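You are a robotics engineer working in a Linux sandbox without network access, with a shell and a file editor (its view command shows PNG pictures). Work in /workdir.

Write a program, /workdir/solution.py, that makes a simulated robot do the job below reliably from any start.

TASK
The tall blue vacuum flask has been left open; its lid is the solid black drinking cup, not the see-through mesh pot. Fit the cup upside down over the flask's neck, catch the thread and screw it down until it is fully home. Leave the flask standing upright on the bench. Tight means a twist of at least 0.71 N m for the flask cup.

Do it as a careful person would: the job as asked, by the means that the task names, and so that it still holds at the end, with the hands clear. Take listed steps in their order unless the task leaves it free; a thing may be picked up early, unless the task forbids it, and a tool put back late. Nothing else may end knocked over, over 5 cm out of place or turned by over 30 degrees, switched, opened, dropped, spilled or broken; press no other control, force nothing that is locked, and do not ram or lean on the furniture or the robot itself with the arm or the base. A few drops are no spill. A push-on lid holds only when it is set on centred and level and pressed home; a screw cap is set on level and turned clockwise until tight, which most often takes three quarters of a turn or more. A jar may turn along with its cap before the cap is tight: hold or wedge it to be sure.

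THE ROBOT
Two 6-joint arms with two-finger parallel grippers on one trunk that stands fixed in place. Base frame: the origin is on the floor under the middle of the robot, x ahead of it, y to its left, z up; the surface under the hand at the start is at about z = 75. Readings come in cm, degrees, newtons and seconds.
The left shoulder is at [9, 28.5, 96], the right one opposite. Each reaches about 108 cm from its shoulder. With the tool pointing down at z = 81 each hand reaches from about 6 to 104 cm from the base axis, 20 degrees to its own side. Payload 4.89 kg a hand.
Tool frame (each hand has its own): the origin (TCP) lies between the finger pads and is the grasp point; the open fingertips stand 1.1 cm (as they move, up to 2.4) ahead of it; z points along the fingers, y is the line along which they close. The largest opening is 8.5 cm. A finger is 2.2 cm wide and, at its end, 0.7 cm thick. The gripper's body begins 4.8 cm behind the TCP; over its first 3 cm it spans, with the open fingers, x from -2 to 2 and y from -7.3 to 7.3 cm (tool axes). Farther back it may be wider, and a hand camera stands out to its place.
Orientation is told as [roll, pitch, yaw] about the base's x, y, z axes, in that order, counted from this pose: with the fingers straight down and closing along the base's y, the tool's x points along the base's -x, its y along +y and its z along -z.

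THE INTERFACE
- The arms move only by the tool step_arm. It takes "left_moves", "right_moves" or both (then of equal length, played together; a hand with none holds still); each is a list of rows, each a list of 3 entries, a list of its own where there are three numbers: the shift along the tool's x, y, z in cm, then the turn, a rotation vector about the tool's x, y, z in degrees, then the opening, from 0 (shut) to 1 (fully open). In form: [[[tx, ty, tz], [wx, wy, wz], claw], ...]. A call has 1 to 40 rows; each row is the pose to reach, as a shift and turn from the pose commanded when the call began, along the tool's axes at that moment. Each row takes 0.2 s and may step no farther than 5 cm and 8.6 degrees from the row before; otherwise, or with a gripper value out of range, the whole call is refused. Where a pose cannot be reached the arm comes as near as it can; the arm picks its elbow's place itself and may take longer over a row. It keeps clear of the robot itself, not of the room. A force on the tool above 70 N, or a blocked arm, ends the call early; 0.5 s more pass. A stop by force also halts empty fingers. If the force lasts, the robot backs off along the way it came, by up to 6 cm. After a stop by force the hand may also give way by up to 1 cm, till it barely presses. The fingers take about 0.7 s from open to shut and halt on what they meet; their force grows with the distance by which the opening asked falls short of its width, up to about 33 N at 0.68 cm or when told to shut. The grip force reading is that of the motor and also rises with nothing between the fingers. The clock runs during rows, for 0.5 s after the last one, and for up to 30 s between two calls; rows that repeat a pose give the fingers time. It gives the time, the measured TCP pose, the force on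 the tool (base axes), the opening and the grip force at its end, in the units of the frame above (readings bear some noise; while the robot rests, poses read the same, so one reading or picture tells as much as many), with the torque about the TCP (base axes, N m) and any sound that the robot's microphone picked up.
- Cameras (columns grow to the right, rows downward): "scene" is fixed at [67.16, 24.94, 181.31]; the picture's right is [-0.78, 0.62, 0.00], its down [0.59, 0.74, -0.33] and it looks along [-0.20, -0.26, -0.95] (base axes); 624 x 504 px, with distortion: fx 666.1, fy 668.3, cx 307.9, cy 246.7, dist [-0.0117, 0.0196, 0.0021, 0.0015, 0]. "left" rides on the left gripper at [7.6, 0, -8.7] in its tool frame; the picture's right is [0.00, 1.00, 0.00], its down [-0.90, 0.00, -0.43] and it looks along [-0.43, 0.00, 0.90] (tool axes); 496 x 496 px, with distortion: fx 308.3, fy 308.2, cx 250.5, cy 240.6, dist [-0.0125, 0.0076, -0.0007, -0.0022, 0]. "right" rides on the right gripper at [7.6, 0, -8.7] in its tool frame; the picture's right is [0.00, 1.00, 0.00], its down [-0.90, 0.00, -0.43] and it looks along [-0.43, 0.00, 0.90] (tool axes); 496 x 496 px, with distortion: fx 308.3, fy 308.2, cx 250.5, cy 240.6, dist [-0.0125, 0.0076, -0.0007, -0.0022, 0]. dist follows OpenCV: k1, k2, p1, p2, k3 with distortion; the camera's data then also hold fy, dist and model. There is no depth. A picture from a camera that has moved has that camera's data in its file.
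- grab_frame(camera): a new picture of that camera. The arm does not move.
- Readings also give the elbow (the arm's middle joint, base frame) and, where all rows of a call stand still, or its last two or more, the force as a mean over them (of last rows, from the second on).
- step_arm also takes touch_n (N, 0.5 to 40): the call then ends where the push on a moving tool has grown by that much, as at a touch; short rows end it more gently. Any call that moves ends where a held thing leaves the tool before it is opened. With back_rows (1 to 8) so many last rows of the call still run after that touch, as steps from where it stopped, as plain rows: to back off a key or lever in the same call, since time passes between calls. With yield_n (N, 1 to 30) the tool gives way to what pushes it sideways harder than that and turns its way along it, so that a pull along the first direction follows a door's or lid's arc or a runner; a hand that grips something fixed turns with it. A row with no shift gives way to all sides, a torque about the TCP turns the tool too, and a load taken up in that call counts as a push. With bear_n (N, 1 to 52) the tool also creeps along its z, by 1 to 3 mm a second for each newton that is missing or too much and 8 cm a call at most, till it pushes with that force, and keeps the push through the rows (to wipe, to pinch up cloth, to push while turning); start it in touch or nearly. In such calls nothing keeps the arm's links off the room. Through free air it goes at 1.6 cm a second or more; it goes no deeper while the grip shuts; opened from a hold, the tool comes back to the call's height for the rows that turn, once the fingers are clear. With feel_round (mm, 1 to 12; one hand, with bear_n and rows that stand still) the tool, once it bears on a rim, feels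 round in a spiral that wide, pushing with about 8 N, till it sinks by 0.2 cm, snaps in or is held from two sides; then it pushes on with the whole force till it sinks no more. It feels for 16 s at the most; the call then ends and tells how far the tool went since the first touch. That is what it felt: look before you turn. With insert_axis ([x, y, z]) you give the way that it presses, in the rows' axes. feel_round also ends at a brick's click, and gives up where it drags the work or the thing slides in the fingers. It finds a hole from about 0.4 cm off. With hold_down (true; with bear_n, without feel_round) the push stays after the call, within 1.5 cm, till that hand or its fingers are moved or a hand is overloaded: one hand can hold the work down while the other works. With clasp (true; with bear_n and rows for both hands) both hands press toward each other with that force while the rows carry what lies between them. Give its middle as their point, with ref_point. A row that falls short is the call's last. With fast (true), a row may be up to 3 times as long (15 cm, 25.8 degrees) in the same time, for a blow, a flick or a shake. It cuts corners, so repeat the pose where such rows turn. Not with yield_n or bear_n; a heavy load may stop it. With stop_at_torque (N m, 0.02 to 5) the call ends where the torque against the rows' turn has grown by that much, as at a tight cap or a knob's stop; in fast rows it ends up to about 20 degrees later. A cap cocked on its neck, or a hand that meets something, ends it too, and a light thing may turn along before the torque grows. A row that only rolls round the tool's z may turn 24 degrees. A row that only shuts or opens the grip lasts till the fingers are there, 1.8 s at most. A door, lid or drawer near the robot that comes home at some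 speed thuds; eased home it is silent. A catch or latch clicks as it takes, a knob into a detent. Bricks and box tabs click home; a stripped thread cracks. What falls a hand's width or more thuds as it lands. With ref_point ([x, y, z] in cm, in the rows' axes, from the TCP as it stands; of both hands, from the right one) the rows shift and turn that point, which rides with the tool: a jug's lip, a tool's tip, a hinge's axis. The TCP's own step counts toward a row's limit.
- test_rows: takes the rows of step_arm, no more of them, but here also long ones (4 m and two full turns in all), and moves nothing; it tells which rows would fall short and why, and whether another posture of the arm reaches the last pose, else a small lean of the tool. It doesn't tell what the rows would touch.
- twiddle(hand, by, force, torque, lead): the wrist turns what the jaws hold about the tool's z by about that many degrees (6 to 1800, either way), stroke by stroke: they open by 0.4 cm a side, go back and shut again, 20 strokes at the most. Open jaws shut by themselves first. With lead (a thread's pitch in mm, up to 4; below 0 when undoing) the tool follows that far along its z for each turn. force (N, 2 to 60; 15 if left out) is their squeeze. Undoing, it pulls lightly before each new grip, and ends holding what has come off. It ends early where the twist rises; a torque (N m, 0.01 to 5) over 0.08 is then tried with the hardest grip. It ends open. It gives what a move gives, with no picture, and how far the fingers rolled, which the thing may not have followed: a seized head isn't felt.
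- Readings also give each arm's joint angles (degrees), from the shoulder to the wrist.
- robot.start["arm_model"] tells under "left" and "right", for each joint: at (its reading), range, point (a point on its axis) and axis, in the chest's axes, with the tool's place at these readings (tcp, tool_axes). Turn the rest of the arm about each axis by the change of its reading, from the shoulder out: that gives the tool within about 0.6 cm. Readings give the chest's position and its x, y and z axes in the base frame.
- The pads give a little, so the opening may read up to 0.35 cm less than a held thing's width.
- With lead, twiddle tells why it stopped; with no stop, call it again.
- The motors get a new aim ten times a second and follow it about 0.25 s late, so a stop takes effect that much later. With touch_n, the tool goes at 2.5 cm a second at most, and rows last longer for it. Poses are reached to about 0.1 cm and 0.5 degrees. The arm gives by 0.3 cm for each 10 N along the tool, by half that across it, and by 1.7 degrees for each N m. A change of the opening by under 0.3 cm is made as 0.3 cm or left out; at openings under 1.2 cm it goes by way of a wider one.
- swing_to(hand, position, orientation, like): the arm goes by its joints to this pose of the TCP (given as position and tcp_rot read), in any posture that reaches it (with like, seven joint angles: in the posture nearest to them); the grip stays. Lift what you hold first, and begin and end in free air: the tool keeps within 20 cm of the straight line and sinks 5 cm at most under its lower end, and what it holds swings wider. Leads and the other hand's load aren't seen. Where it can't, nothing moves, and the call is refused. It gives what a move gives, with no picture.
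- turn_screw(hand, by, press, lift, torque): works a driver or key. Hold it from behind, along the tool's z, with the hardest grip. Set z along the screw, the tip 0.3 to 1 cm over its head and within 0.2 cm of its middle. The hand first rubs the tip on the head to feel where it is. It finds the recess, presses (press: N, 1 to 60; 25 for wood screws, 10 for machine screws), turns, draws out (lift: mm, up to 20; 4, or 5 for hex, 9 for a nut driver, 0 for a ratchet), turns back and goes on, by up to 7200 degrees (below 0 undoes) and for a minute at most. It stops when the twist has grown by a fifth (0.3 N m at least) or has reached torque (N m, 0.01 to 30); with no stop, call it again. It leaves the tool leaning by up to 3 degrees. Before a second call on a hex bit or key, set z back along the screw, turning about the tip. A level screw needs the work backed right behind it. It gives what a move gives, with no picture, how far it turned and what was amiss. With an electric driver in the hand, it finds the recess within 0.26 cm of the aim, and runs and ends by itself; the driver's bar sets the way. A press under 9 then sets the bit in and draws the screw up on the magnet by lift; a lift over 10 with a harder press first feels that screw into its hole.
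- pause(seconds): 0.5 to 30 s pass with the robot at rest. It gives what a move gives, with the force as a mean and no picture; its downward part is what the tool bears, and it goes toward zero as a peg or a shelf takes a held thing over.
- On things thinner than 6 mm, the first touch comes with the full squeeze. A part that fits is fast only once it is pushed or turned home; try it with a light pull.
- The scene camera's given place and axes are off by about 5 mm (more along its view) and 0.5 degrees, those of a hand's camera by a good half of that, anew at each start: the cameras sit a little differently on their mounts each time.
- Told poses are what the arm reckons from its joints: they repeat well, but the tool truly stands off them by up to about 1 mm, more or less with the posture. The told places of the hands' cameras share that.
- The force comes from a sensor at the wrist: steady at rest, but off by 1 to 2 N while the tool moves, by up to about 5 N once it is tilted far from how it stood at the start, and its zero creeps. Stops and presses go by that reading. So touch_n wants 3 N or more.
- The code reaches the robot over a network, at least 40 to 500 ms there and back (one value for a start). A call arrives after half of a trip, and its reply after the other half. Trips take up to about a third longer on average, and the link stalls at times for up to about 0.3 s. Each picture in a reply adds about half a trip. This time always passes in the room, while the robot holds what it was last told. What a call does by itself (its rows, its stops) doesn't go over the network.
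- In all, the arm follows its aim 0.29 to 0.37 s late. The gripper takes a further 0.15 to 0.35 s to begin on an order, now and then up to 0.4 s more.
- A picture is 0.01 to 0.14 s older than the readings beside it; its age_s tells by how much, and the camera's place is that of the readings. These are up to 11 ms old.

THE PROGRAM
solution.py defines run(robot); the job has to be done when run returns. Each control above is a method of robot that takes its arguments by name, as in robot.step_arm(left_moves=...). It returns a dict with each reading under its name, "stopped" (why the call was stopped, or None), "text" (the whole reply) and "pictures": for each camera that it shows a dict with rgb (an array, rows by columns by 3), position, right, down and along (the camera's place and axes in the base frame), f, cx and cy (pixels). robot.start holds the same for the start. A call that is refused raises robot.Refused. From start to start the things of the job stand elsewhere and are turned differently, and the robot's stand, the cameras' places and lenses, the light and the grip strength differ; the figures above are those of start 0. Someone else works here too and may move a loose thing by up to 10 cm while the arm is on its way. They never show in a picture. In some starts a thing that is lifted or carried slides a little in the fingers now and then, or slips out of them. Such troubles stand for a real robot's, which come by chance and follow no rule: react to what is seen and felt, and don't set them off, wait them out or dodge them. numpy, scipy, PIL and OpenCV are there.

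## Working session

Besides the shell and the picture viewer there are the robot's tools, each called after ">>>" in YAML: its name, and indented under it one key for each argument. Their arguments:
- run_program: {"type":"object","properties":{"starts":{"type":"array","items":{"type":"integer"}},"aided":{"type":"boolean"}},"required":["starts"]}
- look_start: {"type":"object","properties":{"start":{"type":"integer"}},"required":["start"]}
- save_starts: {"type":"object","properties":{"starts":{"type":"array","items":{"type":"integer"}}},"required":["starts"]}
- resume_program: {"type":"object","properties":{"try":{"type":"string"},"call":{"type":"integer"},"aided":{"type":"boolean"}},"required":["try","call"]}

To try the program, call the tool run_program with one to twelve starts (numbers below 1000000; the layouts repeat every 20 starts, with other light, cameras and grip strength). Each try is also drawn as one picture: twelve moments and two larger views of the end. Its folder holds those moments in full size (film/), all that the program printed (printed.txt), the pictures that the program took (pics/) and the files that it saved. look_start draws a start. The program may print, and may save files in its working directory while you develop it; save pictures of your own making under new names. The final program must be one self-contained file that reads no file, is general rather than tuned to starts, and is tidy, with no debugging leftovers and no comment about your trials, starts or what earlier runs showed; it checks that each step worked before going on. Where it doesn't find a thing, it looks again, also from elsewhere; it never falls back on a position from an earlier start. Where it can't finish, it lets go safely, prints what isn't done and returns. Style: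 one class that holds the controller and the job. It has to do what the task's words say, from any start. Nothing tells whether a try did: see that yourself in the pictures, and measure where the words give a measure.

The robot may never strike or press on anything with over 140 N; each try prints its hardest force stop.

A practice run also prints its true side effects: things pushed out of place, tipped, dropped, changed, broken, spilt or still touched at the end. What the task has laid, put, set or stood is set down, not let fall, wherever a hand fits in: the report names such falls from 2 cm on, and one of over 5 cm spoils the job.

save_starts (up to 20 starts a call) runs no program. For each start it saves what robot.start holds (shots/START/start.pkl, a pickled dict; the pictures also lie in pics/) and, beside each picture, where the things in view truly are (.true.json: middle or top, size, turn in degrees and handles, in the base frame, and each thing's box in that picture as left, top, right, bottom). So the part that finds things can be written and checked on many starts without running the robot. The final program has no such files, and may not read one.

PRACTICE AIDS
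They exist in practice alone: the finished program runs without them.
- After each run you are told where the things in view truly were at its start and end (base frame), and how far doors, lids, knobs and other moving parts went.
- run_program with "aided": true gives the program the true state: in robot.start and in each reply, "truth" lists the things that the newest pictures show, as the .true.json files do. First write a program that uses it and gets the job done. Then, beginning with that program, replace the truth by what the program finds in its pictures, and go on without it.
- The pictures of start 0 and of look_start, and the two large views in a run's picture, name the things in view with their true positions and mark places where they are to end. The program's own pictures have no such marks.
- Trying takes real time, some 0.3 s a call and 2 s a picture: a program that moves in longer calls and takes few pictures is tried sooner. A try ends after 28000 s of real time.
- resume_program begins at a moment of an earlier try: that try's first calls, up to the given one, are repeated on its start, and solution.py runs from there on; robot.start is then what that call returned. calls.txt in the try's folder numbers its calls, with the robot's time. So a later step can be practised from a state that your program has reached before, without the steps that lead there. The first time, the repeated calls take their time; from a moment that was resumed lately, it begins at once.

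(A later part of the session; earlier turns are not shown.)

```bash
cd /workdir; ls; ls dev; cat dev/build.sh; wc -l dev/*.py solution.py; cat dev/p1_vision.py
```

```text
dev
pics
runs
shots
solution.py
start0
a.py
aided.py
b.py
build.sh
c.py
cam.py
core.py
d.py
data.py
devlog.py
e.py
f.py
g.py
h.py
k.py
lib.py
m0.png
m1.png
m2.png
m3.png
m4.png
mont.py
off.py
old
p1_vision.py
p2_plan.py
p3_job.py
rep.py
slip.py
t.png
tile.py
tr.py
v.py
w.py
x1.py
x2.py
y.py
z.py
#!/bin/bash
cd /workdir/dev; cat p1_vision.py p2_plan.py p3_job.py > core.py
if [ "$1" = final ]; then cp core.py ../solution.py; else cat core.py devlog.py $1 > ../solution.py; fi
python3 -m py_compile ../solution.py && rm -rf ../__pycache__
    10 dev/a.py
    99 dev/aided.py
    20 dev/b.py
    24 dev/c.py
    26 dev/cam.py
  1015 dev/core.py
    21 dev/d.py
    11 dev/data.py
    70 dev/devlog.py
    34 dev/e.py
    46 dev/f.py
    23 dev/g.py
    29 dev/h.py
    13 dev/k.py
    35 dev/lib.py
    16 dev/mont.py
    15 dev/off.py
   327 dev/p1_vision.py
   152 dev/p2_plan.py
   536 dev/p3_job.py
     5 dev/rep.py
    19 dev/slip.py
     8 dev/tile.py
    12 dev/tr.py
    25 dev/v.py
    25 dev/w.py
    12 dev/x1.py
    18 dev/x2.py
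    12 dev/y.py
    18 dev/z.py
  1085 solution.py
  3761 total
"""Screw the black drinking cup onto the blue vacuum flask.

One hand takes the cup from above, the other steadies the flask from the side where it stands.
Both things are found by fitting their outlines to the pictures; the thread is worked by feel.
Lengths are in cm, angles in degrees, forces in N and twists in N m.
"""
import itertools
from contextlib import suppress
from types import SimpleNamespace

import cv2
import numpy as np
from scipy.optimize import least_squares
from scipy.spatial.transform import Rotation

BENCH = 75.0
UP = np.array([0.0, 0.0, 1.0])
TOOL_DOWN = np.diag([-1.0, 1.0, -1.0])

# Solids of revolution: convex parts, each a list of (radius, height) rings.
FLASK = SimpleNamespace(name="flask", colour="blue", shiny=True, radius=3.8, height=25.3, parts=[
    [(3.8, 1.3), (3.8, 19.0), (3.7, 19.2)],
    [(2.74, 19.0), (2.74, 25.2), (2.62, 25.3)]])
CUP = SimpleNamespace(name="cup", colour="black", shiny=False, radius=3.7, height=6.6, parts=[
    [(3.71, 0.0), (3.71, 0.4), (3.53, 1.3)],
    [(3.54, 0.9), (3.41, 5.5), (3.29, 6.13), (2.85, 6.55)]])
SEAT = 20.3         # height over the bench at which the cup's mouth meets the thread
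CAPPED = SimpleNamespace(colour="blue", shiny=True, parts=FLASK.parts[:1] + [
    [(radius, height + SEAT - 0.2) for radius, height in part] for part in CUP.parts])
GRIP = 3.8          # how far the cup's mouth lies ahead of the TCP that turns it
TIP = 35.0          # lean of the grip from which a fallen cup is tipped by a quarter turn


# ---------------------------------------------------------------- geometry

def unit(vector):
    return vector / np.linalg.norm(vector, axis=-1, keepdims=True)


def wrap(angle):
    return (angle + 180.0) % 360.0 - 180.0


def turn(rotation_vector):
    return Rotation.from_rotvec(rotation_vector, degrees=True).as_matrix()


def turn_of(matrix):
    return Rotation.from_matrix(matrix).as_rotvec(degrees=True)


def at_height(point, height):
    return np.array([point[0], point[1], height])


def heading(azimuth):
    return np.array([np.cos(np.radians(azimuth)), np.sin(np.radians(azimuth)), 0.0])


def azimuth_of(vector):
    return np.degrees(np.arctan2(vector[1], vector[0]))


def angle_between(a, b):
    return np.degrees(np.arccos(np.clip(np.dot(unit(a), unit(b)), -1.0, 1.0)))


def tool_axes(azimuth, lean=0.0):
    """Axes of a tool that leans from straight down toward an azimuth, its camera on the low side."""
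    return turn(azimuth * UP) @ turn([0.0, -lean, 0.0]) @ TOOL_DOWN


def box(xs, ys, zs):
    return np.array([(x, y, z) for x in xs for y in ys for z in zs], float)


def rings(part, count=72):
    around = heading(0.0) * np.cos(np.linspace(0, 2 * np.pi, count, endpoint=False))[:, None] \
        + heading(90.0) * np.sin(np.linspace(0, 2 * np.pi, count, endpoint=False))[:, None]
    return np.concatenate([around * radius + UP * height for radius, height in part])


# ---------------------------------------------------------------- pictures

def ramp(value, low, high):
    return np.clip((value - low) / (high - low), 0.0, 1.0)


def make_view(picture, mount, doubt=0.0):
    """A picture with its camera model and soft maps of bench green, flask blue and cup black.

    mount is the correction to the camera's told place: a shift and a turn in its own axes;
    doubt is how far off it may still place things.
    """
    rgb = cv2.GaussianBlur(np.asarray(picture["rgb"], np.float32), (0, 0), 0.8)
    red, green, blue = np.moveaxis(cv2.GaussianBlur(rgb, (0, 0), 0.8), 2, 0)
    redness = np.log((red + 8) / (green + 8))
    blueness = np.log((blue + 8) / (green + 8))
    plain = (redness < -0.4) & (blueness < 0.1)
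    tint, light = (np.median(blueness[plain]), np.median(green[plain])) if plain.mean() > 0.02 else (-0.04, 110.0)
    blueness -= tint
    greenness = ramp(green - red, 8, 18)
    bench = greenness * (1 - ramp(np.abs(blueness), 0.12, 0.2))
    grey = (1 - greenness) * (1 - ramp(np.abs(blueness), 0.15, 0.25)) * (1 - ramp(redness, 0.17, 0.27))
    maps = {"bench": bench,
            "blue": ramp(blueness, 0.08, 0.2) * ramp(blue - red, 8, 22),
            "black": np.maximum(grey * (1 - ramp(green, 145, 180)), bench * (1 - ramp(green / light, 0.32, 0.44)))}
    return SimpleNamespace(
        rgb=rgb, maps=maps, clear=np.pad(np.ones(np.subtract(red.shape, 8), np.float32), 4),
        mount=mount, doubt=doubt, position=np.array(picture["position"], float),
        axes=np.array([picture["right"], picture["down"], picture["along"]], float),
        focal=np.array([picture["f"], picture.get("fy", picture["f"])]),
        centre=np.array([picture["cx"], picture["cy"]]), dist=picture.get("dist", np.zeros(5)))


def sight_lines(view, points, mount=None):
    """Where points lie on the ideal image plane, and whether they are in front of the camera."""
    mount = view.mount if mount is None else mount
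    local = ((points - view.position) @ view.axes.T - mount[:3]) @ turn(mount[3:])
    return local[..., :2] / np.maximum(local[..., 2:], 0.5), local[..., 2] > 0.5


def project(view, points, mount=None):
    plane, in_front = sight_lines(view, points, mount)
    x, y = plane[..., 0], plane[..., 1]
    k1, k2, p1, p2, k3 = view.dist
    r2 = np.minimum(x * x + y * y, 2.0)
    radial = 1 + r2 * (k1 + r2 * (k2 + r2 * k3))
    bent = np.stack([x * radial + 2 * p1 * x * y + p2 * (r2 + 2 * x * x),
                     y * radial + 2 * p2 * x * y + p1 * (r2 + 2 * y * y)], axis=-1)
    return np.where(in_front[..., None], bent * view.focal + view.centre, -1e3)


def sample(image, pixels):
    """Interpolated values at a 2-d array of pixels; zero outside the picture."""
    pixels = np.clip(pixels, -1e3, 1e4).astype(np.float32)
    return cv2.remap(image, pixels[..., 0], pixels[..., 1], cv2.INTER_LINEAR)


def hide(view, points):
    """Mark the part of a view that is covered by the convex hull of these points."""
    if not sight_lines(view, points)[1].all():
        return
    hull = cv2.convexHull(project(view, points).round().astype(np.int32))
    cv2.fillConvexPoly(view.clear, hull, 0.0)
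    cv2.polylines(view.clear, [hull], True, 0.0, 9)


def hide_gripper(view, position, axes, width):
    half = width / 2
    blocks = [box((-2.0, 2.0), (-7.3, 7.3), (-7.0, -5.2))]
    for side in (-1, 1):
        blocks.append(box((-1.1, 1.1), (side * half, side * (half + 1.3)), (-2.4, 1.2 + 0.3 * (8.5 - width))))
        blocks.append(np.vstack([box((-1.4, 1.4), (side * (half + 0.4), side * (half + 2.8)), (-2.0,)),
                                 box((-2.0, 2.0), (side * 2.5, side * 7.3), (-5.6,))]))
    for block in blocks:
        hide(view, position + block @ axes.T)


def contrast(view, colour, inside, outside):
    """Per candidate: how much its inner points have the colour and its outer ones don't, and the share seen."""
    means, shares = [], []
    for points in (inside, outside):
        pixels = project(view, points)
        seen = sample(view.clear, pixels)
        means.append((sample(view.maps[colour], pixels) * seen).sum(1) / np.maximum(seen.sum(1), 1.0))
        shares.append(seen.mean(1))
    return means[0] * (means[0] - means[1]), np.minimum(*shares)


def flask_probes(view, feet):
    """Points just inside and just outside the outline of an upright flask at each of these feet."""
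    away = unit((feet - view.position) * [1, 1, 0] + 1e-6)
    frames = np.stack([away, np.cross(UP, away), np.broadcast_to(UP, away.shape)], axis=1)
    levels = (3, 7, 11, 15, 18.5)
    inside = np.vstack([box((0,), (-3.2, 3.2), levels), box((-3.2,), (0,), levels), box((0,), (-2.2, 2.2), (21,))])
    outside = np.vstack([box((0,), (-4.9, 4.9), levels), box((0,), (-4.4, 4.4), (24,)),
                         box((-5.0,), (-1, 1), (0,)), box((4.0,), (-1, 1), (26,))])
    return feet[:, None] + inside @ frames, feet[:, None] + outside @ frames


def cup_probes(view, feet):
    """Points inside and outside the outline of the cup, however it rests at each of these places."""
    middles = feet + UP * CUP.height / 2
    along = unit(middles - view.position)
    across = unit(np.cross(along, heading(0.0)))
    frames = np.stack([across, np.cross(along, across), along], axis=1)
    inside = np.vstack([rings([(3.1, 0)], 16), rings([(1.6, 0)], 6)])
    return middles[:, None] + inside @ frames, middles[:, None] + rings([(5.2, 0)], 16) @ frames


def search(views, thing, middle, reach, step):
    """Places on the bench around middle where the views show the thing, as (score, place), best first."""
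    offsets = np.arange(-reach, reach + step / 2, step)
    feet = box(middle[0] + offsets, middle[1] + offsets, (BENCH,))
    total, weight = np.zeros(len(feet)), np.full(len(feet), 0.3)
    for view in views:
        score, share = contrast(view, thing.colour, *(flask_probes if thing is FLASK else cup_probes)(view, feet))
        total += score * share
        weight += share
    scores, found = total / weight, []
    while len(found) < 4 and scores.max() > 0.15:
        best = scores.argmax()
        found.append((scores[best], feet[best]))
        scores[np.linalg.norm(feet - feet[best], axis=1) < 6] = 0
    return found


def outline(view, thing, origin, axes):
    """Points of the thing, in its own frame, that make its outline in a view, and the outline's normals."""
    hulls, found = [], []
    for part in thing.parts:
        points = rings(part)
        plane = (sight_lines(view, origin + points @ axes.T)[0] * view.focal).astype(np.float32)
        order = cv2.convexHull(plane, returnPoints=False)[:, 0]
        order = np.append(order, order[0])
        sides = np.diff(plane[order], axis=0)
        run = np.append(0, np.cumsum(np.linalg.norm(sides, axis=1)))
        marks = np.linspace(0, run[-1], int(np.clip(run[-1] / 4, 48, 300)), endpoint=False)
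        local = np.stack([np.interp(marks, run, points[order, k]) for k in range(3)], axis=1)
        along = unit(sides[np.searchsorted(run, marks, side="right") - 1])
        hulls.append(plane[order])
        found.append((local, np.stack([along[:, 1], -along[:, 0]], axis=1)))
    kept = []
    for index, (local, normals) in enumerate(found):
        plane = sight_lines(view, origin + local @ axes.T)[0] * view.focal
        keep = sample(view.clear, project(view, origin + local @ axes.T)[None])[0] > 0.99
        for hull in hulls[:index] + hulls[index + 1:]:
            keep &= np.array([cv2.pointPolygonTest(hull, tuple(spot), True) < 0 for spot in plane.tolist()])
        kept.append((local[keep], normals[keep]))
    return np.vstack([k[0] for k in kept]), np.vstack([k[1] for k in kept])


def find_edges(view, thing, origin, axes, reach):
    """Look across the expected outline for the step from the thing's colour to its background."""
    local, normals = outline(view, thing, origin, axes)
    expected = len(local)
    if not expected:
        return SimpleNamespace(view=view, local=local, normals=normals, pixels=normals, expected=0)
    start = project(view, origin + local @ axes.T)
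    offsets = np.arange(-reach - 4, reach + 4.25, 0.5)
    lines = start[:, None] + offsets[None, :, None] * normals[:, None]
    shade = np.sqrt(sample(view.rgb, lines) + 8)
    colours = np.array([sample(view.maps[thing.colour], lines), thing.shiny * (1 - sample(view.maps["bench"], lines))])
    slope = np.linalg.norm(shade[:, 9:-7] - shade[:, 7:-9], axis=2)
    fits = (colours[..., :-16] + colours[..., 3:-13] - colours[..., 13:-3] - colours[..., 16:]).max(0).clip(0) / 2
    rows = np.arange(expected)
    best = np.clip((slope * fits).argmax(1), 1, slope.shape[1] - 2)
    for _ in range(2):
        best = np.clip(best + (slope[rows, best + 1] > slope[rows, best])
                       - (slope[rows, best - 1] > slope[rows, best]), 1, slope.shape[1] - 2)
    before, peak, after = (slope[rows, best + k] for k in (-1, 0, 1))
    fine = np.clip(0.5 * (after - before) / np.maximum(2 * peak - before - after, 1e-6), -1, 1)
    pixels = start + (offsets[8 + best] + 0.5 * fine)[:, None] * normals
    good = (fits[rows, best] > 0.3) & (peak > 0.15) & (sample(view.clear, pixels[None])[0] > 0.99)
    return SimpleNamespace(view=view, local=local[good], normals=normals[good], pixels=pixels[good],
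                           expected=expected)


def misses(edges, origin, axes, mount=None):
    return ((project(edges.view, origin + edges.local @ axes.T, mount) - edges.pixels) * edges.normals).sum(1)


def match(edges, origin, axes, mount=None):
    """The share of the expected outline that the pictures bear out."""
    hits = 0
    for e in edges:
        depth = np.linalg.norm(origin + e.local @ axes.T - e.view.position, axis=1)
        hits += (np.abs(misses(e, origin, axes, mount)) < np.maximum(1.3, 0.08 * e.view.focal[0] / depth)).sum()
    return hits / max(sum(e.expected for e in edges), 40)


def solve(errors, spread):
    """The correction that best explains errors(correction) in pixels, each entry within its spread."""
    spread = np.asarray(spread, float)
    free = spread > 0

    def expand(scaled):
        correction = np.zeros(len(spread))
        correction[free] = scaled * spread[free]
        return correction

    def residuals(scaled):
        error = errors(expand(scaled))
        return np.append(np.sign(error) * np.sqrt(np.log1p(error ** 2)), scaled)

    return expand(least_squares(residuals, np.zeros(free.sum()), x_scale="jac", max_nfev=25).x)


def fit(views, thing, origin, axes, spread, frame=np.eye(3), reaches=(12, 5, 2.5)):
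    """Fit the thing's pose to its outline in the views; spread bounds its shift and turn along frame's axes."""
    prior = (np.array(origin, float), np.array(axes, float))
    origin, axes = prior

    def moved(change):
        return prior[0] + frame @ change[:3], turn(frame @ change[3:]) @ prior[1]

    for reach in reaches:
        edges = [find_edges(view, thing, origin, axes, reach) for view in views]
        origin, axes = moved(solve(lambda c: np.concatenate([misses(e, *moved(c)) for e in edges]), spread))
    return SimpleNamespace(origin=origin, axes=axes, edges=edges, quality=match(edges, origin, axes))


def fit_resting(views, thing, origin, axes=np.eye(3), reaches=(12, 5, 2.5)):
    """Fit a thing that can only slide on what it rests on, and turn there if it lies."""
    return fit(views, thing, origin, axes, (2, 2, 0, 0, 0, 20 if abs(axes[2, 2]) < 0.5 else 0), reaches=reaches)


def fit_finely(views, thing, origin, axes=np.eye(3)):
    """Fit a resting thing, and again from close by in case the first fit took a rim or shadow for its outline."""
    first = fit_resting(views, thing, origin, axes)
    others = [fit_resting(views, thing, first.origin + 0.3 * heading(azimuth), first.axes, (3, 2.5))
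              for azimuth in range(0, 360, 60)]
    return max([first] + others, key=lambda found: found.quality + 0.03 * (found is first))


def fit_mount(fits, origin, spread):
    """Correct a hand camera's mount from its fits of one thing that rests within spread of origin."""
    edges = [e for f in fits for e in f.edges]
    mount = edges[0].view.mount

    def errors(change):
        return np.concatenate([misses(e, origin + change[:3], fits[0].axes, mount + change[3:]) for e in edges])

    change = solve(errors, [spread, spread, 0, 0.2, 0.2, 0.5, 0.2, 0.2, 0.2])
    origin, mount = origin + change[:3], mount + change[3:]
    return SimpleNamespace(origin=origin, mount=mount, quality=match(edges, origin, fits[0].axes, mount))
```

```bash
cd /workdir; cat dev/p2_plan.py
```

```text
def identify(views, thing, middle, reach, step):
    """Where the thing may stand near middle, judged by each view on its own, as (quality, place), best first."""
    matches = []
    for _, place in search(views, thing, middle, reach, step):
        fits = [fit_resting([view], thing, place) for view in views]
        weights = [min(f.edges[0].expected, 40) for f in fits]
        best = max(fits, key=lambda f: f.quality).origin
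        matches.append((np.dot([f.quality for f in fits], weights) / max(sum(weights), 40),
                        best if np.linalg.norm(best - place) < 2 else place))
    return sorted(matches, key=lambda found: -found[0])


def fit_flask(views, place):
    """The flask's place and the camera's mount from one hand's views, and whether the cup is on the flask."""
    nearby = [(search([view], FLASK, place, 2.5, 0.25) or [(0, place)])[0][1] for view in views]
    results = []
    for shape in (FLASK, CAPPED):
        fits = [fit_finely([view], shape, near) for view, near in zip(views, nearby)]
        results.append(fit_mount(fits, np.median([f.origin for f in fits], axis=0), 1.0))
        results[-1].capped = shape is CAPPED
    return max(results, key=lambda found: found.quality)


def middle_of(cup):
    return cup.origin + cup.axes[:, 2] * CUP.height / 2


def hollowness(views, cup):
    """How much darker the cup's mouth is than its rim, in the views that should look into it."""
    ratios = []
    for view in views:
        if angle_between(cup.origin - view.position, cup.axes[:, 2]) < 72:
            rim, hollow = (sample(view.rgb, project(view, cup.origin + rings([(radius, 0)]) @ cup.axes.T)[None])
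                           for radius in (3.3, 2.3))
            ratios.append(np.median(np.log((rim[0, :, 0] + 8) / (hollow[0, :, 0] + 8))))
    return np.mean(ratios) if ratios else 0.0


def attitudes(place):
    """The poses in which the cup may rest at a place: either way up, or on its side."""
    lying = [(place + UP * CUP.radius - heading(azimuth) * CUP.height / 2, turn(azimuth * UP) @ turn([0, 90, 0]))
             for azimuth in range(0, 360, 30)]
    return [(place, np.eye(3)), (place + UP * CUP.height, TOOL_DOWN)] + lying


def fit_cup(views, place):
    """The way of resting near a place that best explains the views of the cup."""
    fits = [fit_resting(views, CUP, *pose) for pose in attitudes(place)]
    return max(fits, key=lambda cup: cup.quality + np.clip(hollowness(views, cup), -0.25, 0.25))


def grip_offset(axis, axes):
    """Where a tool with these axes grips a cup with this axis, from the cup's middle."""
    if abs(axis @ axes[:, 1]) > 0.5:
        return -2.5 * axes[:, 2]
    along = axis @ axes[:, 2]
    return -axis * np.sign(along) * (GRIP - CUP.height / 2 + abs(axis @ axes[:, 0] * along))


def grips(axis):
    """The tool's azimuths and leans with which a resting cup with this axis can be gripped."""
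    azimuths = range(0, 360, 10) if abs(axis[2]) > 0.5 else azimuth_of(axis) + np.arange(0, 360, 90)
    return itertools.product(azimuths, (0.0, -15.0, 15.0, TIP))


def bare_bench(view, ignore=None):
    """For each pixel, how far it is from anything that is not bare bench or the points to ignore."""
    other = (view.maps["bench"] < 0.5).astype(np.uint8)
    if ignore is not None:
        hull = cv2.convexHull(project(view, ignore).round().astype(np.int32))
        cv2.fillConvexPoly(other, hull, 0)
    _, labels, stats, _ = cv2.connectedComponentsWithStats(other)
    other[stats[labels, cv2.CC_STAT_AREA] < 30] = 0
    other[view.clear < 0.5] = 1
    return cv2.distanceTransform(1 - other, cv2.DIST_L2, 5)


def room_gauge(views, ignore=None):
    """A function that tells how much room the views prove around points, by the bare bench behind them."""
    distances = [bare_bench(view, ignore) for view in views]

    def gauge(points):
        room = np.zeros(len(points))
        for view, distance in zip(views, distances):
            scale = (points - view.position) @ view.axes[2] / view.focal[0]
            room = np.maximum(room, sample(distance, project(view, points)[None])[0] * scale - view.doubt)
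        return room

    return gauge


def crowding(room, wanted):
    """0 where every point has the room wanted, 1 where none has any."""
    lack = np.clip(1 - room / wanted, 0, 1) ** 2
    return 0.5 * lack.max() + 0.5 * lack.mean()


def distance_to_line(points, start, end):
    share = np.clip((points - start) @ (end - start) / np.sum((end - start) ** 2), 0, 1)
    return np.linalg.norm(points - start - np.multiply.outer(share, end - start), axis=-1)


# ---------------------------------------------------------------- arms

def measure_arm(model, chest):
    """Link lengths and base of one arm, from the model that the robot gives."""
    points, axes = np.array(model["point"]) + chest, np.array(model["axis"])
    across = axes[1]
    wrist = points[5] + axes[5] * np.dot(points[6] - points[5], axes[5])

    def span(a, b):
        return np.linalg.norm(np.cross(b - a, across))

    return SimpleNamespace(
        side=np.sign(points[0, 1]), base=np.append(points[0, :2], points[1, 2]), range=np.array(model["range"]),
        upper=span(points[1], points[3]), fore=span(points[3], points[4]), link=span(points[4], wrist),
        offset=np.dot(wrist - points[0], across), tool=np.linalg.norm(model["tcp"] + chest - wrist))


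def arm_plane(arm, wrist):
    """Azimuth of the plane in which the arm bends when its wrist is here."""
    reach = wrist - arm.base
    return azimuth_of(reach) - np.degrees(np.arcsin(np.clip(arm.offset / np.hypot(*reach[:2]), -1, 1)))


def posture(arm, position, axes, flipped=False):
    """Joint angles and wrist places for a tool pose, or None if it isn't comfortably in reach."""
    wrist = position - arm.tool * axes[:, 2]
    plane = arm_plane(arm, wrist)
    ahead, across = heading(plane), heading(plane + 90)
    link = np.cross(axes[:, 2], across)
    if np.linalg.norm(link) < np.sin(np.radians(10)):
        return None
    link = unit(link) * (-1 if flipped else 1)
    knuckle = wrist - arm.link * link
    out, rise = np.dot(knuckle - arm.base, ahead), knuckle[2] - arm.base[2]
    cosine = (out ** 2 + rise ** 2 - arm.upper ** 2 - arm.fore ** 2) / (2 * arm.upper * arm.fore)
    if abs(cosine) > np.cos(np.radians(14)):
        return None
    elbow = np.arccos(cosine)
    shoulder = np.arctan2(out, rise) - np.arctan2(arm.fore * np.sin(elbow), arm.upper + arm.fore * cosine)
    pitch = shoulder + elbow + np.pi / 2 - np.arctan2(np.dot(link, ahead), link[2])
    bend = np.arctan2(np.dot(axes[:, 2], np.cross(across, link)), -arm.side * np.dot(axes[:, 2], across))
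    roll = -arm.side * np.arctan2(np.dot(link, axes[:, 1]), -np.dot(link, axes[:, 0]))
    joints = np.degrees([-arm.side * np.radians(plane), shoulder, 0, elbow, pitch, bend, roll])
    middle, half = arm.range.mean(1), np.ptp(arm.range, axis=1) / 2
    joints = middle + wrap(joints - middle)
    if (np.abs(joints - middle) > np.maximum(half - 3, 0)).any():
        return None
    return SimpleNamespace(joints=joints, wrist=wrist, knuckle=knuckle, forearm=knuckle - arm.offset * across)
```

```bash
cd /workdir; cat dev/p3_job.py
```

```text
# ---------------------------------------------------------------- the job

HANDS = ("left", "right")
SAFE = 113.0        # height of the TCP from which a hand clears everything, however it is turned
CARRY = 108.0       # height of the TCP at which the carried cup clears the flask
CLUTTER = 93.0      # height that nothing on the bench but the flask reaches
HOLD_LEAN = 80.0
TIGHT = 0.71        # the twist that the task asks for
FIRM = 0.95         # the twist aimed at
ATTEMPTS = 14
STILL = (np.zeros(3), np.zeros(3))

CAMERA = box((7.5, 10.7), (-1.7, 1.7), (-11.0, -7.5))
GRIPPER = np.vstack([box((-1.1, 1.1), (-5.4, 5.4), (1.0,)), box((-2.0, 2.0), (-7.4, 7.4), (-3.5, -7.5)),
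                     box((-5.2,), (-2.0, 2.0), (-12.0, -8.0)), CAMERA,
                     rings([(4.5, -12.0), (4.5, -17.0), (5.5, -24.0)], 8)])
JOINT = rings([(7.0, 0.0), (4.5, -6.0)], 8)


def other_than(hand):
    return HANDS[hand == "left"]


class FlaskJob:
    """The controller of both arms and the steps of the job; a step that fails raises RuntimeError."""

    def __init__(self, robot):
        self.robot = robot
        self.state = robot.start
        chest = np.array(robot.start["chest position"])
        self.arms = {hand: measure_arm(robot.start["arm_model"][hand], chest) for hand in HANDS}
        self.mounts = {camera: np.zeros(6) for camera in HANDS + ("scene",)}
        self.claws = dict.fromkeys(HANDS, 1.0)
        self.holding = {}       # hand: the thing that it grips
        self.calibrated = set()
        self.flipped = set()    # hands whose wrist is in its other posture
        self.blocked = []       # (thing, azimuth) of approaches that came to nothing
        self.views = []
        self.turner, self.holder = "right", "left"
        self.flask = self.cup = self.rest = None
        self.mouth = self.mouth_bias = np.zeros(3)
        self.shifts = 0         # how often in a row the cup was moved without being tipped
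        self.turned = 0.0       # how far the cup has been turned on the thread

    # ------------------------------------------------------------ motion

    def pose(self, hand):
        axes = Rotation.from_euler("xyz", self.state[hand + "_tcp_rot"], degrees=True).as_matrix() @ TOOL_DOWN
        return np.array(self.state[hand + "_position"], float), axes

    def width(self, hand):
        return self.state[hand + "_gripper_width"]

    def plane(self, hand, position, axes=TOOL_DOWN):
        return arm_plane(self.arms[hand], position - self.arms[hand].tool * axes[:, 2])

    def wrist_azimuth(self, hand, position, axes):
        """The tool's azimuth, counted so that it never passes the wrist's limit."""
        plane = self.plane(hand, position, axes)
        return plane + wrap(azimuth_of(axes[:, 1]) - 90 - plane)

    def step(self, hand, rows, **options):
        """Play rows of (shift, turn) with the hand's present grip; returns why they stopped early, if they did."""
        moves = [[list(map(float, shift)), list(map(float, spin)), self.claws[hand]] for shift, spin in rows]
        self.state = self.robot.step_arm(**{hand + "_moves": moves}, **options)
        if "left the tool" in (self.state["stopped"] or ""):
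            self.state = self.robot.pause(seconds=1.0)
        for other in list(self.holding):
            if self.width(other) < 5.8:
                raise RuntimeError(f"the {self.holding.pop(other).name} slipped from the {other} hand")
        return self.state["stopped"]

    def move(self, hand, position, axes=None, pace=3.5, touch=None):
        """Go straight to a pose; with touch, stop at that force and return whether something was met."""
        start, start_axes = self.pose(hand)
        axes = start_axes if axes is None else axes
        first, last = self.wrist_azimuth(hand, start, start_axes), self.wrist_azimuth(hand, position, axes)
        level = turn(-first * UP) @ start_axes
        tilt = turn_of(turn(-last * UP) @ axes @ level.T)
        shift, sweep = position - start, last - first
        count = int(max(np.linalg.norm(shift) / pace, np.hypot(sweep, np.linalg.norm(tilt)) / 7.5)) + 1
        path = [(start + shift * share, turn((first + sweep * share) * UP) @ turn(tilt * share) @ level)
                for share in np.linspace(0, 1, count + 1)[1:]]
        for index in range(0, count, 22):
            stretch = path[index:index + 22]
            origin, frame = self.pose(hand)
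            rows = [((place - origin) @ frame, turn_of(frame.T @ turned)) for place, turned in stretch]
            stopped = self.step(hand, rows + rows[-1:] * 2, **({"touch_n": touch} if touch else {}))
            if stopped and touch:
                return True
            (origin, frame), (place, turned) = self.pose(hand), stretch[-1]
            if stopped or np.linalg.norm(origin - place) > 1.0 or np.linalg.norm(turn_of(frame.T @ turned)) > 3:
                raise RuntimeError(f"the {hand} arm fell short of its aim")
        return False

    def swing(self, hand, position, axes, flipped):
        """Go to a pose in free air by the joints, which lets the wrist change its posture."""
        target = posture(self.arms[hand], position, axes, flipped)
        orientation = Rotation.from_matrix(axes @ TOOL_DOWN).as_euler("xyz", degrees=True)
        self.state = self.robot.swing_to(hand=hand, position=position.tolist(), orientation=orientation.tolist(),
                                         like=target.joints.tolist())
        (self.flipped.add if flipped else self.flipped.discard)(hand)
        self.move(hand, position, axes)

    def grip(self, hand, thing):
        self.claws[hand] = 0.0
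        self.step(hand, [STILL] * 2)
        if not 6.0 < self.width(hand) < 7.9:
            raise RuntimeError(f"the {hand} hand missed the {thing.name}")
        self.holding[hand] = thing

    def let_go(self, hand):
        self.holding.pop(hand, None)
        if self.claws[hand] == 0:
            self.claws[hand] = 1.0
            self.step(hand, [STILL] * 2)

    def rise(self, hand, height):
        position, _ = self.pose(hand)
        if position[2] < height - 0.5:
            self.move(hand, at_height(position, height), pace=2.5)

    def park(self, hand):
        side = self.arms[hand].side
        home = np.array([42.0, side * (38.0 if self.flask is None else max(38.0, side * self.flask[1] + 26)), 118.0])
        if hand in self.flipped:
            self.swing(hand, home, TOOL_DOWN, False)
        self.move(hand, home, TOOL_DOWN, pace=3.5 if hand in self.holding else 4.5)

    # ------------------------------------------------------------ looking

    def look(self, camera):
        picture = self.robot.grab_frame(camera=camera)["pictures"][camera]
        doubt = 1.0 if camera == "scene" else 0.2 if camera in self.calibrated else 0.5
        view = make_view(picture, self.mounts[camera], doubt)
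        for hand in HANDS:
            hide_gripper(view, *self.pose(hand), self.width(hand))
        return view

    def confirm(self, view, thing, origin, leeway, axes=np.eye(3)):
        """Fit a resting thing close to where it was last seen."""
        found = fit_finely([view], thing, origin, axes)
        if found.quality < 0.18 or np.linalg.norm(found.origin - origin) > leeway:
            raise RuntimeError(f"the {thing.name} isn't where it was")
        return found

    def look_around(self):
        """Gather views of the bench from one more place at each turn, first from where the hands are."""
        self.views += [self.look(camera) for camera in self.mounts]
        yield
        for (x, y), hand in itertools.product(((48, 8), (64, 18), (34, 18)), ("right", "left")):
            self.park(other_than(hand))
            self.move(hand, np.array([x, y * self.arms[hand].side, 118.0]), TOOL_DOWN)
            self.views.append(self.look(hand))
            self.park(hand)
            yield

    def find_flask(self):
        for _ in self.look_around():
            for quality, place in identify(self.views[-3:], FLASK, (62, 0), 45, 1.0)[:1]:
                if quality > 0.55:
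                    return place
        raise RuntimeError("the flask can't be seen")

    def find_cup(self):
        """Inspect the dark things on the bench, the likeliest first, for the one that has the cup's shape."""
        seen, best = [self.flask], SimpleNamespace(quality=0.0)
        for _ in self.look_around():
            for _, place in identify(self.views, CUP, (63, 0), 36, 1.0):
                if best.quality < 0.6 and min(np.linalg.norm(place - old) for old in seen) > 4:
                    seen.append(place)
                    best = max(best, self.inspect_cup(place) or best, key=lambda cup: cup.quality)
            if best.quality > 0.45:
                return best
        raise RuntimeError("the cup can't be seen")

    def inspect_cup(self, place):
        """Look at a place from three sides and from above, and fit the cup to that."""
        hand = "left" if place[1] > 8 else "right"
        plane, views = self.plane(hand, place), []
        for azimuth, back in ((-80, 8.0), (0, 8.0), (80, 8.0), (150, -7.6)):
            position, axes = at_height(place - back * heading(plane + azimuth), CARRY), tool_axes(plane + azimuth)
            if posture(self.arms[hand], position, axes):
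                with suppress(RuntimeError):
                    self.move(hand, position, axes)
                views.append(self.look(hand))
        self.park(hand)
        self.views += views
        return fit_cup(views, place) if len(views) > 1 else None

    def inspect_flask(self, hand):
        """Look at the flask from three sides, to place it and correct the camera; returns whether it is capped."""
        neck = self.flask + UP * FLASK.height
        plane = self.plane(hand, neck)
        for lean in (0, 15, 30, 45):
            poses = [tool_axes(plane, lean) @ turn([0, 0, roll]) for roll in (75, 0, -75)]
            position = neck - 8.5 * poses[0][:, 2]
            if all(posture(self.arms[hand], position, axes) for axes in poses):
                break
        self.move(hand, at_height(position - 5 * heading(plane), SAFE) if lean else position, poses[0])
        for axes in poses:
            self.move(hand, position, axes)
            self.views.append(self.look(hand))
        self.park(hand)
        found = fit_flask(self.views[-3:], self.flask)
        if found.quality < 0.5:
            raise RuntimeError("the flask isn't standing where it was")
        self.mounts[hand][:] = found.mount
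        self.calibrated.add(hand)
        self.flask = found.origin
        return found.capped

    # ------------------------------------------------------------ holding the flask

    def hold_path(self, azimuth):
        """Places of the holder's TCP from free air down to its grip on the flask."""
        stages = ((12.0, SAFE - BENCH), (10.5, 28.5), (9.5, 20.5), (6.2, 17.0), (0.4, 15.5))
        return [self.flask - back * heading(azimuth) + UP * height for back, height in stages]

    def setbacks(self, thing, azimuth):
        return sum(old is thing and abs(wrap(azimuth - side)) < 12 for old, side in self.blocked)

    def plan_hold(self):
        """The side from which to hold the flask and the wrist's posture, for the most room."""
        arm = self.arms[self.holder]
        gauge = room_gauge(self.views, self.flask + rings([(4.5, 0), (4.5, FLASK.height)]))
        options = []
        for azimuth, flipped in itertools.product(-arm.side * np.arange(-10, 150, 5), (False, True)):
            axes, path = tool_axes(azimuth, HOLD_LEAN), self.hold_path(azimuth)
            postures = [posture(arm, position, axes, flipped) for position in path]
            if not all(postures) or postures[-1].knuckle[2] < postures[-1].wrist[2] - 1:
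                continue
            camera = np.vstack([position + CAMERA @ axes.T for position in path[3:]])
            cost = crowding(gauge(camera), 2.5) + 0.2 * flipped
            if self.cup:
                cost += 2 * crowding(np.linalg.norm((camera - middle_of(self.cup))[:, :2], axis=1) - CUP.radius, 3.0)
            cost += crowding(np.linalg.norm((postures[-1].forearm - self.flask)[:2], keepdims=True) - 14, 10.0)
            cost += 0.002 * abs(azimuth + arm.side * 100) + self.setbacks(FLASK, azimuth)
            options.append((cost, azimuth, flipped))
        if not options:
            raise RuntimeError("the flask is out of reach")
        return min(options)[1:]

    def hold_flask(self, azimuth, flipped):
        """Come down beside the flask and close in on it, looking again at each stage."""
        hand, axes = self.holder, tool_axes(azimuth, HOLD_LEAN)
        self.blocked.append((FLASK, azimuth))
        if flipped:
            self.swing(hand, self.hold_path(azimuth)[0] + 8 * UP, axes, True)
        self.move(hand, self.hold_path(azimuth)[0], axes)
        for stage, options in ((1, {}), (2, {"pace": 1.0, "touch": 6}), (3, {"pace": 0.5, "touch": 6})):
            if self.move(hand, self.hold_path(azimuth)[stage], axes, **options):
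                raise RuntimeError("something stands in the holder's way")
            seen = self.confirm(self.look(hand), FLASK, self.flask, 1.5).origin
            self.flask = self.flask + axes[:, 1] * np.dot(seen - self.flask, axes[:, 1])
        self.move(hand, self.hold_path(azimuth)[4], axes)
        self.grip(hand, FLASK)
        self.blocked.pop()

    # ------------------------------------------------------------ taking the cup

    def cup_gauge(self):
        hull = rings([(4.2, -0.4), (4.2, CUP.height + 0.4)])
        return room_gauge(self.views, self.cup.origin + hull @ self.cup.axes.T)

    def cramp(self, hand, gauge, position, axes):
        """How cramped a hand is that comes straight down to a pose near the bench; infinite if out of reach."""
        postures = [posture(self.arms[hand], at_height(position, z), axes) for z in (position[2], CLUTTER, CARRY)]
        if not all(postures):
            return np.inf
        low = np.vstack([position + GRIPPER @ axes.T, postures[0].knuckle + JOINT, postures[0].forearm + JOINT])
        points = np.vstack([low, low + UP * (CARRY - position[2])])
        place, facing = self.pose(other_than(hand))
        room = np.minimum(distance_to_line(points, self.flask, self.flask + UP * (FLASK.height - 2)) - FLASK.radius,
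                          distance_to_line(points, place - 4 * facing[:, 2], place - 30 * facing[:, 2]) - 7.5)
        return crowding(np.maximum(gauge(low), low[:, 2] - CLUTTER), 2.0) + 2 * crowding(room, 3.0)

    def plan_grasp(self, hands):
        """The hand and the grip that leave the most room around the cup, by preference one that gets the job on."""
        axis, gauge, options = self.cup.axes[:, 2], self.cup_gauge(), []
        for hand, (azimuth, lean) in itertools.product(hands, grips(axis)):
            axes = tool_axes(azimuth, lean)
            offset = grip_offset(axis, axes)
            ready = hand == self.turner and axis[2] > 0.5 and lean == 0
            tips = lean == TIP and (tool_axes(azimuth, lean - 90) @ axes.T @ axis)[2] > axis[2] + 0.5
            cost = self.cramp(hand, gauge, middle_of(self.cup) + offset, axes) + self.setbacks(CUP, azimuth)
            cost += 0 if ready or tips else 0.3 * (1 + self.shifts) + 0.002 * abs(lean) + 0.1 * abs(axis @ axes[:, 1])
            cost += 0.0002 * abs(wrap(azimuth - self.plane(hand, self.cup.origin) - 60))
            options.append(SimpleNamespace(cost=cost, hand=hand, offset=offset, azimuth=azimuth, lean=lean,
                                           axes=axes, ready=ready, tips=tips))
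        best = min(options, key=lambda grasp: grasp.cost)
        if np.isinf(best.cost):
            raise RuntimeError("the cup is out of reach")
        return best

    def plan_rest(self, grasp):
        """The pose in which to put the cup down on bare bench, with room for this grip and for the next."""
        gauge, options = self.cup_gauge(), []
        spots = box(np.arange(33, 76, 3.0), np.arange(-27, 22, 3.0), (BENCH,))
        room = np.minimum(gauge(spots), np.linalg.norm(spots - self.flask, axis=1) - 8)
        for index, azimuth in itertools.product(np.argsort(-room)[:16], range(0, 360, 20)):
            axes = tool_axes(azimuth, grasp.lean - 90 * grasp.tips)
            change = axes @ grasp.axes.T
            axis = change @ self.cup.axes[:, 2]
            lying = abs(axis[2]) < 0.5
            middle = spots[index] + UP * (CUP.radius if lying else CUP.height / 2)
            position = middle + change @ grasp.offset
            cost = self.cramp(grasp.hand, gauge, position, axes) + 2 * crowding(room[index:index + 1], 11.0)
            if lying:
                after = tool_axes(azimuth_of(-axis), TIP)
                cost += min(self.cramp(hand, gauge, middle + grip_offset(axis, after), after) for hand in HANDS)
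            options.append((cost, position, axes))
        cost, position, axes = min(options, key=lambda option: option[0])
        if np.isinf(cost):
            raise RuntimeError("there is nowhere to put the cup")
        return position, axes

    def pick_cup(self, grasp):
        """Come down on the cup, looking again on the way, and grip it."""
        hand = grasp.hand
        self.blocked.append((CUP, grasp.azimuth))
        self.move(hand, at_height(middle_of(self.cup) + grasp.offset, CARRY), grasp.axes)
        for height, options in ((18, {}), (8, {"pace": 0.8, "touch": 5}), (0, {"pace": 0.8, "touch": 5})):
            seen = self.confirm(self.look(hand), CUP, self.cup.origin, 1.2, self.cup.axes)
            self.cup = seen if seen.quality > 0.4 else self.cup
            if self.move(hand, middle_of(self.cup) + grasp.offset + UP * height, grasp.axes, **options):
                raise RuntimeError("something stands in the way to the cup")
        self.grip(hand, CUP)
        self.rest = self.pose(hand)
        self.blocked = [approach for approach in self.blocked if approach[0] is not CUP]

    def take_cup(self):
        """Grip the upturned cup from above, note how it sits in the hand, and lift it."""
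        grasp = self.plan_grasp([self.turner])
        if not grasp.ready:
            raise RuntimeError("there is no room over the cup")
        self.pick_cup(grasp)
        position, axes = self.pose(self.turner)
        self.mouth, self.mouth_bias = (self.cup.origin - position) @ axes * [1, 0, 1], np.zeros(3)
        self.mouth_bias = self.sight_mouth(self.look(self.turner)) - self.mouth
        self.rise(self.turner, CARRY)

    def fetch_cup(self, grasp):
        """Bring a cup that is hemmed in or has tumbled to a free place, tipping it toward mouth down if possible."""
        rest = self.plan_rest(grasp)
        self.pick_cup(grasp)
        self.rest = rest
        self.shifts = 0 if grasp.tips else self.shifts + 1
        self.rise(grasp.hand, CARRY)
        self.set_down(grasp.hand)

    def set_down(self, hand):
        position, axes = self.rest
        self.move(hand, at_height(position, CARRY), axes)
        self.move(hand, at_height(position, CLUTTER + 4))
        if not self.move(hand, position + 2.5 * UP, pace=0.8, touch=5):
            self.move(hand, position - 1.5 * UP, pace=0.3, touch=4)
        self.let_go(hand)
        self.clear_away(hand)

    def sight_mouth(self, view):
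        """Where the mouth of the held cup lies in the tool's frame."""
        position, axes = self.pose(self.turner)
        found = fit([view], CUP, position + axes @ self.mouth, axes @ TOOL_DOWN, (1, 0.15, 1, 0, 3, 0), axes)
        return (found.origin - position) @ axes * [1, 0, 1] - self.mouth_bias if found.quality > 0.25 else self.mouth

    def mouth_height(self):
        position, axes = self.pose(self.turner)
        return (position + axes @ self.mouth)[2] - BENCH

    # ------------------------------------------------------------ the thread

    def wound_back(self):
        """Axes of the turner over the flask with its wrist ready for a long stroke."""
        return tool_axes(self.plane(self.turner, self.flask) + 160)

    def aim_cup(self):
        """Sight the neck and the cup's mouth in one picture and bring the one over the other."""
        hand, axes = self.turner, self.wound_back()
        self.move(hand, at_height(self.flask - 7 * axes[:, 0], CARRY), axes)
        view = self.look(hand)
        self.mouth = self.sight_mouth(view)
        position, held = self.pose(hand)
        hide(view, position + held @ self.mouth + rings([(3.9, 0), (3.9, CUP.height)]))
        neck = fit([view], FLASK, self.flask, np.eye(3), (0.3, 0.3, 0, 0, 0, 0))
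        if neck.quality > 0.3:
            self.flask = neck.origin
        self.move(hand, self.flask + UP * (FLASK.height + 1.5) - axes @ self.mouth, axes, pace=2.0)

    def seat_cup(self):
        hand = self.turner
        for _ in range(3):
            self.aim_cup()
            self.move(hand, self.pose(hand)[0] - UP * (self.mouth_height() - SEAT + 2), pace=0.4, touch=4)
            if self.mouth_height() > FLASK.height - 1.5:
                self.step(hand, [STILL] * 5, bear_n=8, feel_round=7)
            self.step(hand, [STILL] * 8, bear_n=8)
            if -1.0 < self.mouth_height() - SEAT < 2.0:
                self.turned = 0.0
                return
            self.move(hand, self.pose(hand)[0] + UP * (FLASK.height + 2 - self.mouth_height()), pace=1.0)
        raise RuntimeError("the cup won't go down over the neck")

    def twist(self):
        return self.state[self.turner + "_ft_torque"][2]

    def spin(self, angles, **options):
        """Turn the cup about its own axis, clockwise, through these angles; returns how far it went."""
        before = self.wrist_azimuth(self.turner, *self.pose(self.turner))
        self.step(self.turner, [(np.zeros(3), UP * angle) for angle in angles],
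                  ref_point=(self.mouth * [1, 1, 0]).tolist(), **options)
        return before - self.wrist_azimuth(self.turner, *self.pose(self.turner))

    def regrip(self):
        """Let go, wind the wrist back and take the cup again; returns the twist reading without load."""
        hand = self.turner
        position, axes = self.pose(hand)
        centre = position + axes @ self.mouth if hand in self.holding else self.flask
        self.let_go(hand)
        self.move(hand, at_height(centre, self.pose(hand)[0][2]), self.wound_back())
        if self.move(hand, at_height(centre, BENCH + SEAT + GRIP - 0.3), pace=0.5, touch=6):
            raise RuntimeError("the hand won't go down around the cup")
        zero = self.twist()
        self.grip(hand, CUP)
        self.mouth = UP * GRIP
        return zero

    def tighten(self, zero):
        """Turn on by small steps till the twist is firm, pressing so that the bench helps to hold the flask."""
        most = turned = 0.0
        for _ in range(16):
            angle = 4.0 if most < 0.7 else 3.0
            turned += self.spin([angle / 2, angle, angle, angle], bear_n=15)
            twist = self.twist() - zero
            most = max(most, twist)
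            if most > FIRM or (most > FIRM - 0.07 and twist < most) or (turned > 15 and most < 0.25):
                break
        self.step(self.turner, [STILL] * 4, bear_n=3)
        return most

    def screw_cup(self):
        """Turn the cup down stroke by stroke, and tight; returns the twist reached."""
        for _ in range(7):
            zero = self.regrip()
            stroke = self.spin(np.arange(1, 41) * 5.0, bear_n=6, stop_at_torque=0.22)
            self.turned += stroke
            if self.state["stopped"] and self.turned < 120:
                self.spin(np.linspace(0, -stroke - 10, 31)[1:], bear_n=2)
                self.move(self.turner, self.pose(self.turner)[0] + 7 * UP, pace=0.5)
                raise RuntimeError("the cup sat crooked on the thread")
            twist = self.tighten(zero) if self.state["stopped"] else 0.0
            if twist > TIGHT + 0.12:
                return twist
        raise RuntimeError("the cup doesn't come tight")

    # ------------------------------------------------------------ the whole job

    def survey(self):
        """Find the flask and share out the roles; returns whether the cup is on the flask."""
        self.views, self.cup = [], None
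        self.flask = self.find_flask()
        hover = self.flask + UP * (FLASK.height + GRIP + 2)
        self.turner, self.holder = ("right", "left") if posture(self.arms["right"], hover, TOOL_DOWN) else HANDS
        self.park(self.holder)
        return all([self.inspect_flask(self.turner), self.inspect_flask(self.holder)])

    def fit_cup_on(self):
        """Steady the flask and set the cup on its neck; the cup is taken first if it is in the holder's way."""
        azimuth, flipped = self.plan_hold()
        if np.dot(self.cup.origin - self.flask, heading(azimuth)) > 0:
            self.hold_flask(azimuth, flipped)
        self.take_cup()
        if self.holder not in self.holding:
            self.park(self.turner)
            self.hold_flask(azimuth, flipped)
        self.seat_cup()

    def attempt(self):
        """Take the job on from how things stand; returns the twist once the cup is seen to be on and is tight."""
        if self.survey():
            self.hold_flask(*self.plan_hold())
            self.move(self.turner, at_height(self.flask, CARRY), self.wound_back())
        else:
            self.cup = self.find_cup()
            grasp = self.plan_grasp(HANDS)
            if not grasp.ready:
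                return self.fetch_cup(grasp)
            self.fit_cup_on()
        twist = self.screw_cup()
        self.withdraw()
        if not self.inspect_flask(self.turner):
            raise RuntimeError("the cup isn't on the flask")
        return twist

    def clear_away(self, hand):
        """Take a hand back the way that it came, up, and out to its side."""
        position, axes = self.pose(hand)
        if position[2] < CARRY - 4 and axes[2, 2] > -0.3:
            for place in self.hold_path(azimuth_of(axes[:, 2]))[3::-1]:
                if place[2] > self.pose(hand)[0][2] + 0.5:
                    self.move(hand, place, pace=1.5 if place[2] < BENCH + 25 else 3.5)
        self.rise(hand, CARRY)
        self.park(hand)

    def withdraw(self):
        """Let go of the flask and of a cup on its neck, take both hands away, and put a carried cup down."""
        for hand in (self.holder, self.turner):
            position, _ = self.pose(hand)
            if self.holding.get(hand) is not CUP or (np.linalg.norm((position - self.flask)[:2]) < 3
                                                     and self.mouth_height() < FLASK.height - 2):
                self.let_go(hand)
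        for hand in (self.turner, self.holder):
            self.clear_away(hand)
        for hand in list(self.holding):
            self.set_down(hand)

    def run(self):
        for _ in range(ATTEMPTS):
            try:
                twist = self.attempt()
                if twist:
                    print(f"Done: the cup is screwed home on the flask with {twist:.2f} N m.")
                    return
            except (RuntimeError, self.robot.Refused) as trouble:
                print(f"Setback: {trouble}.")
                for _ in range(2):
                    with suppress(RuntimeError, self.robot.Refused):
                        self.withdraw()
                        break
        print("Not done: the cup is not screwed tight on the flask.")


def run(robot):
    FlaskJob(robot).run()
```

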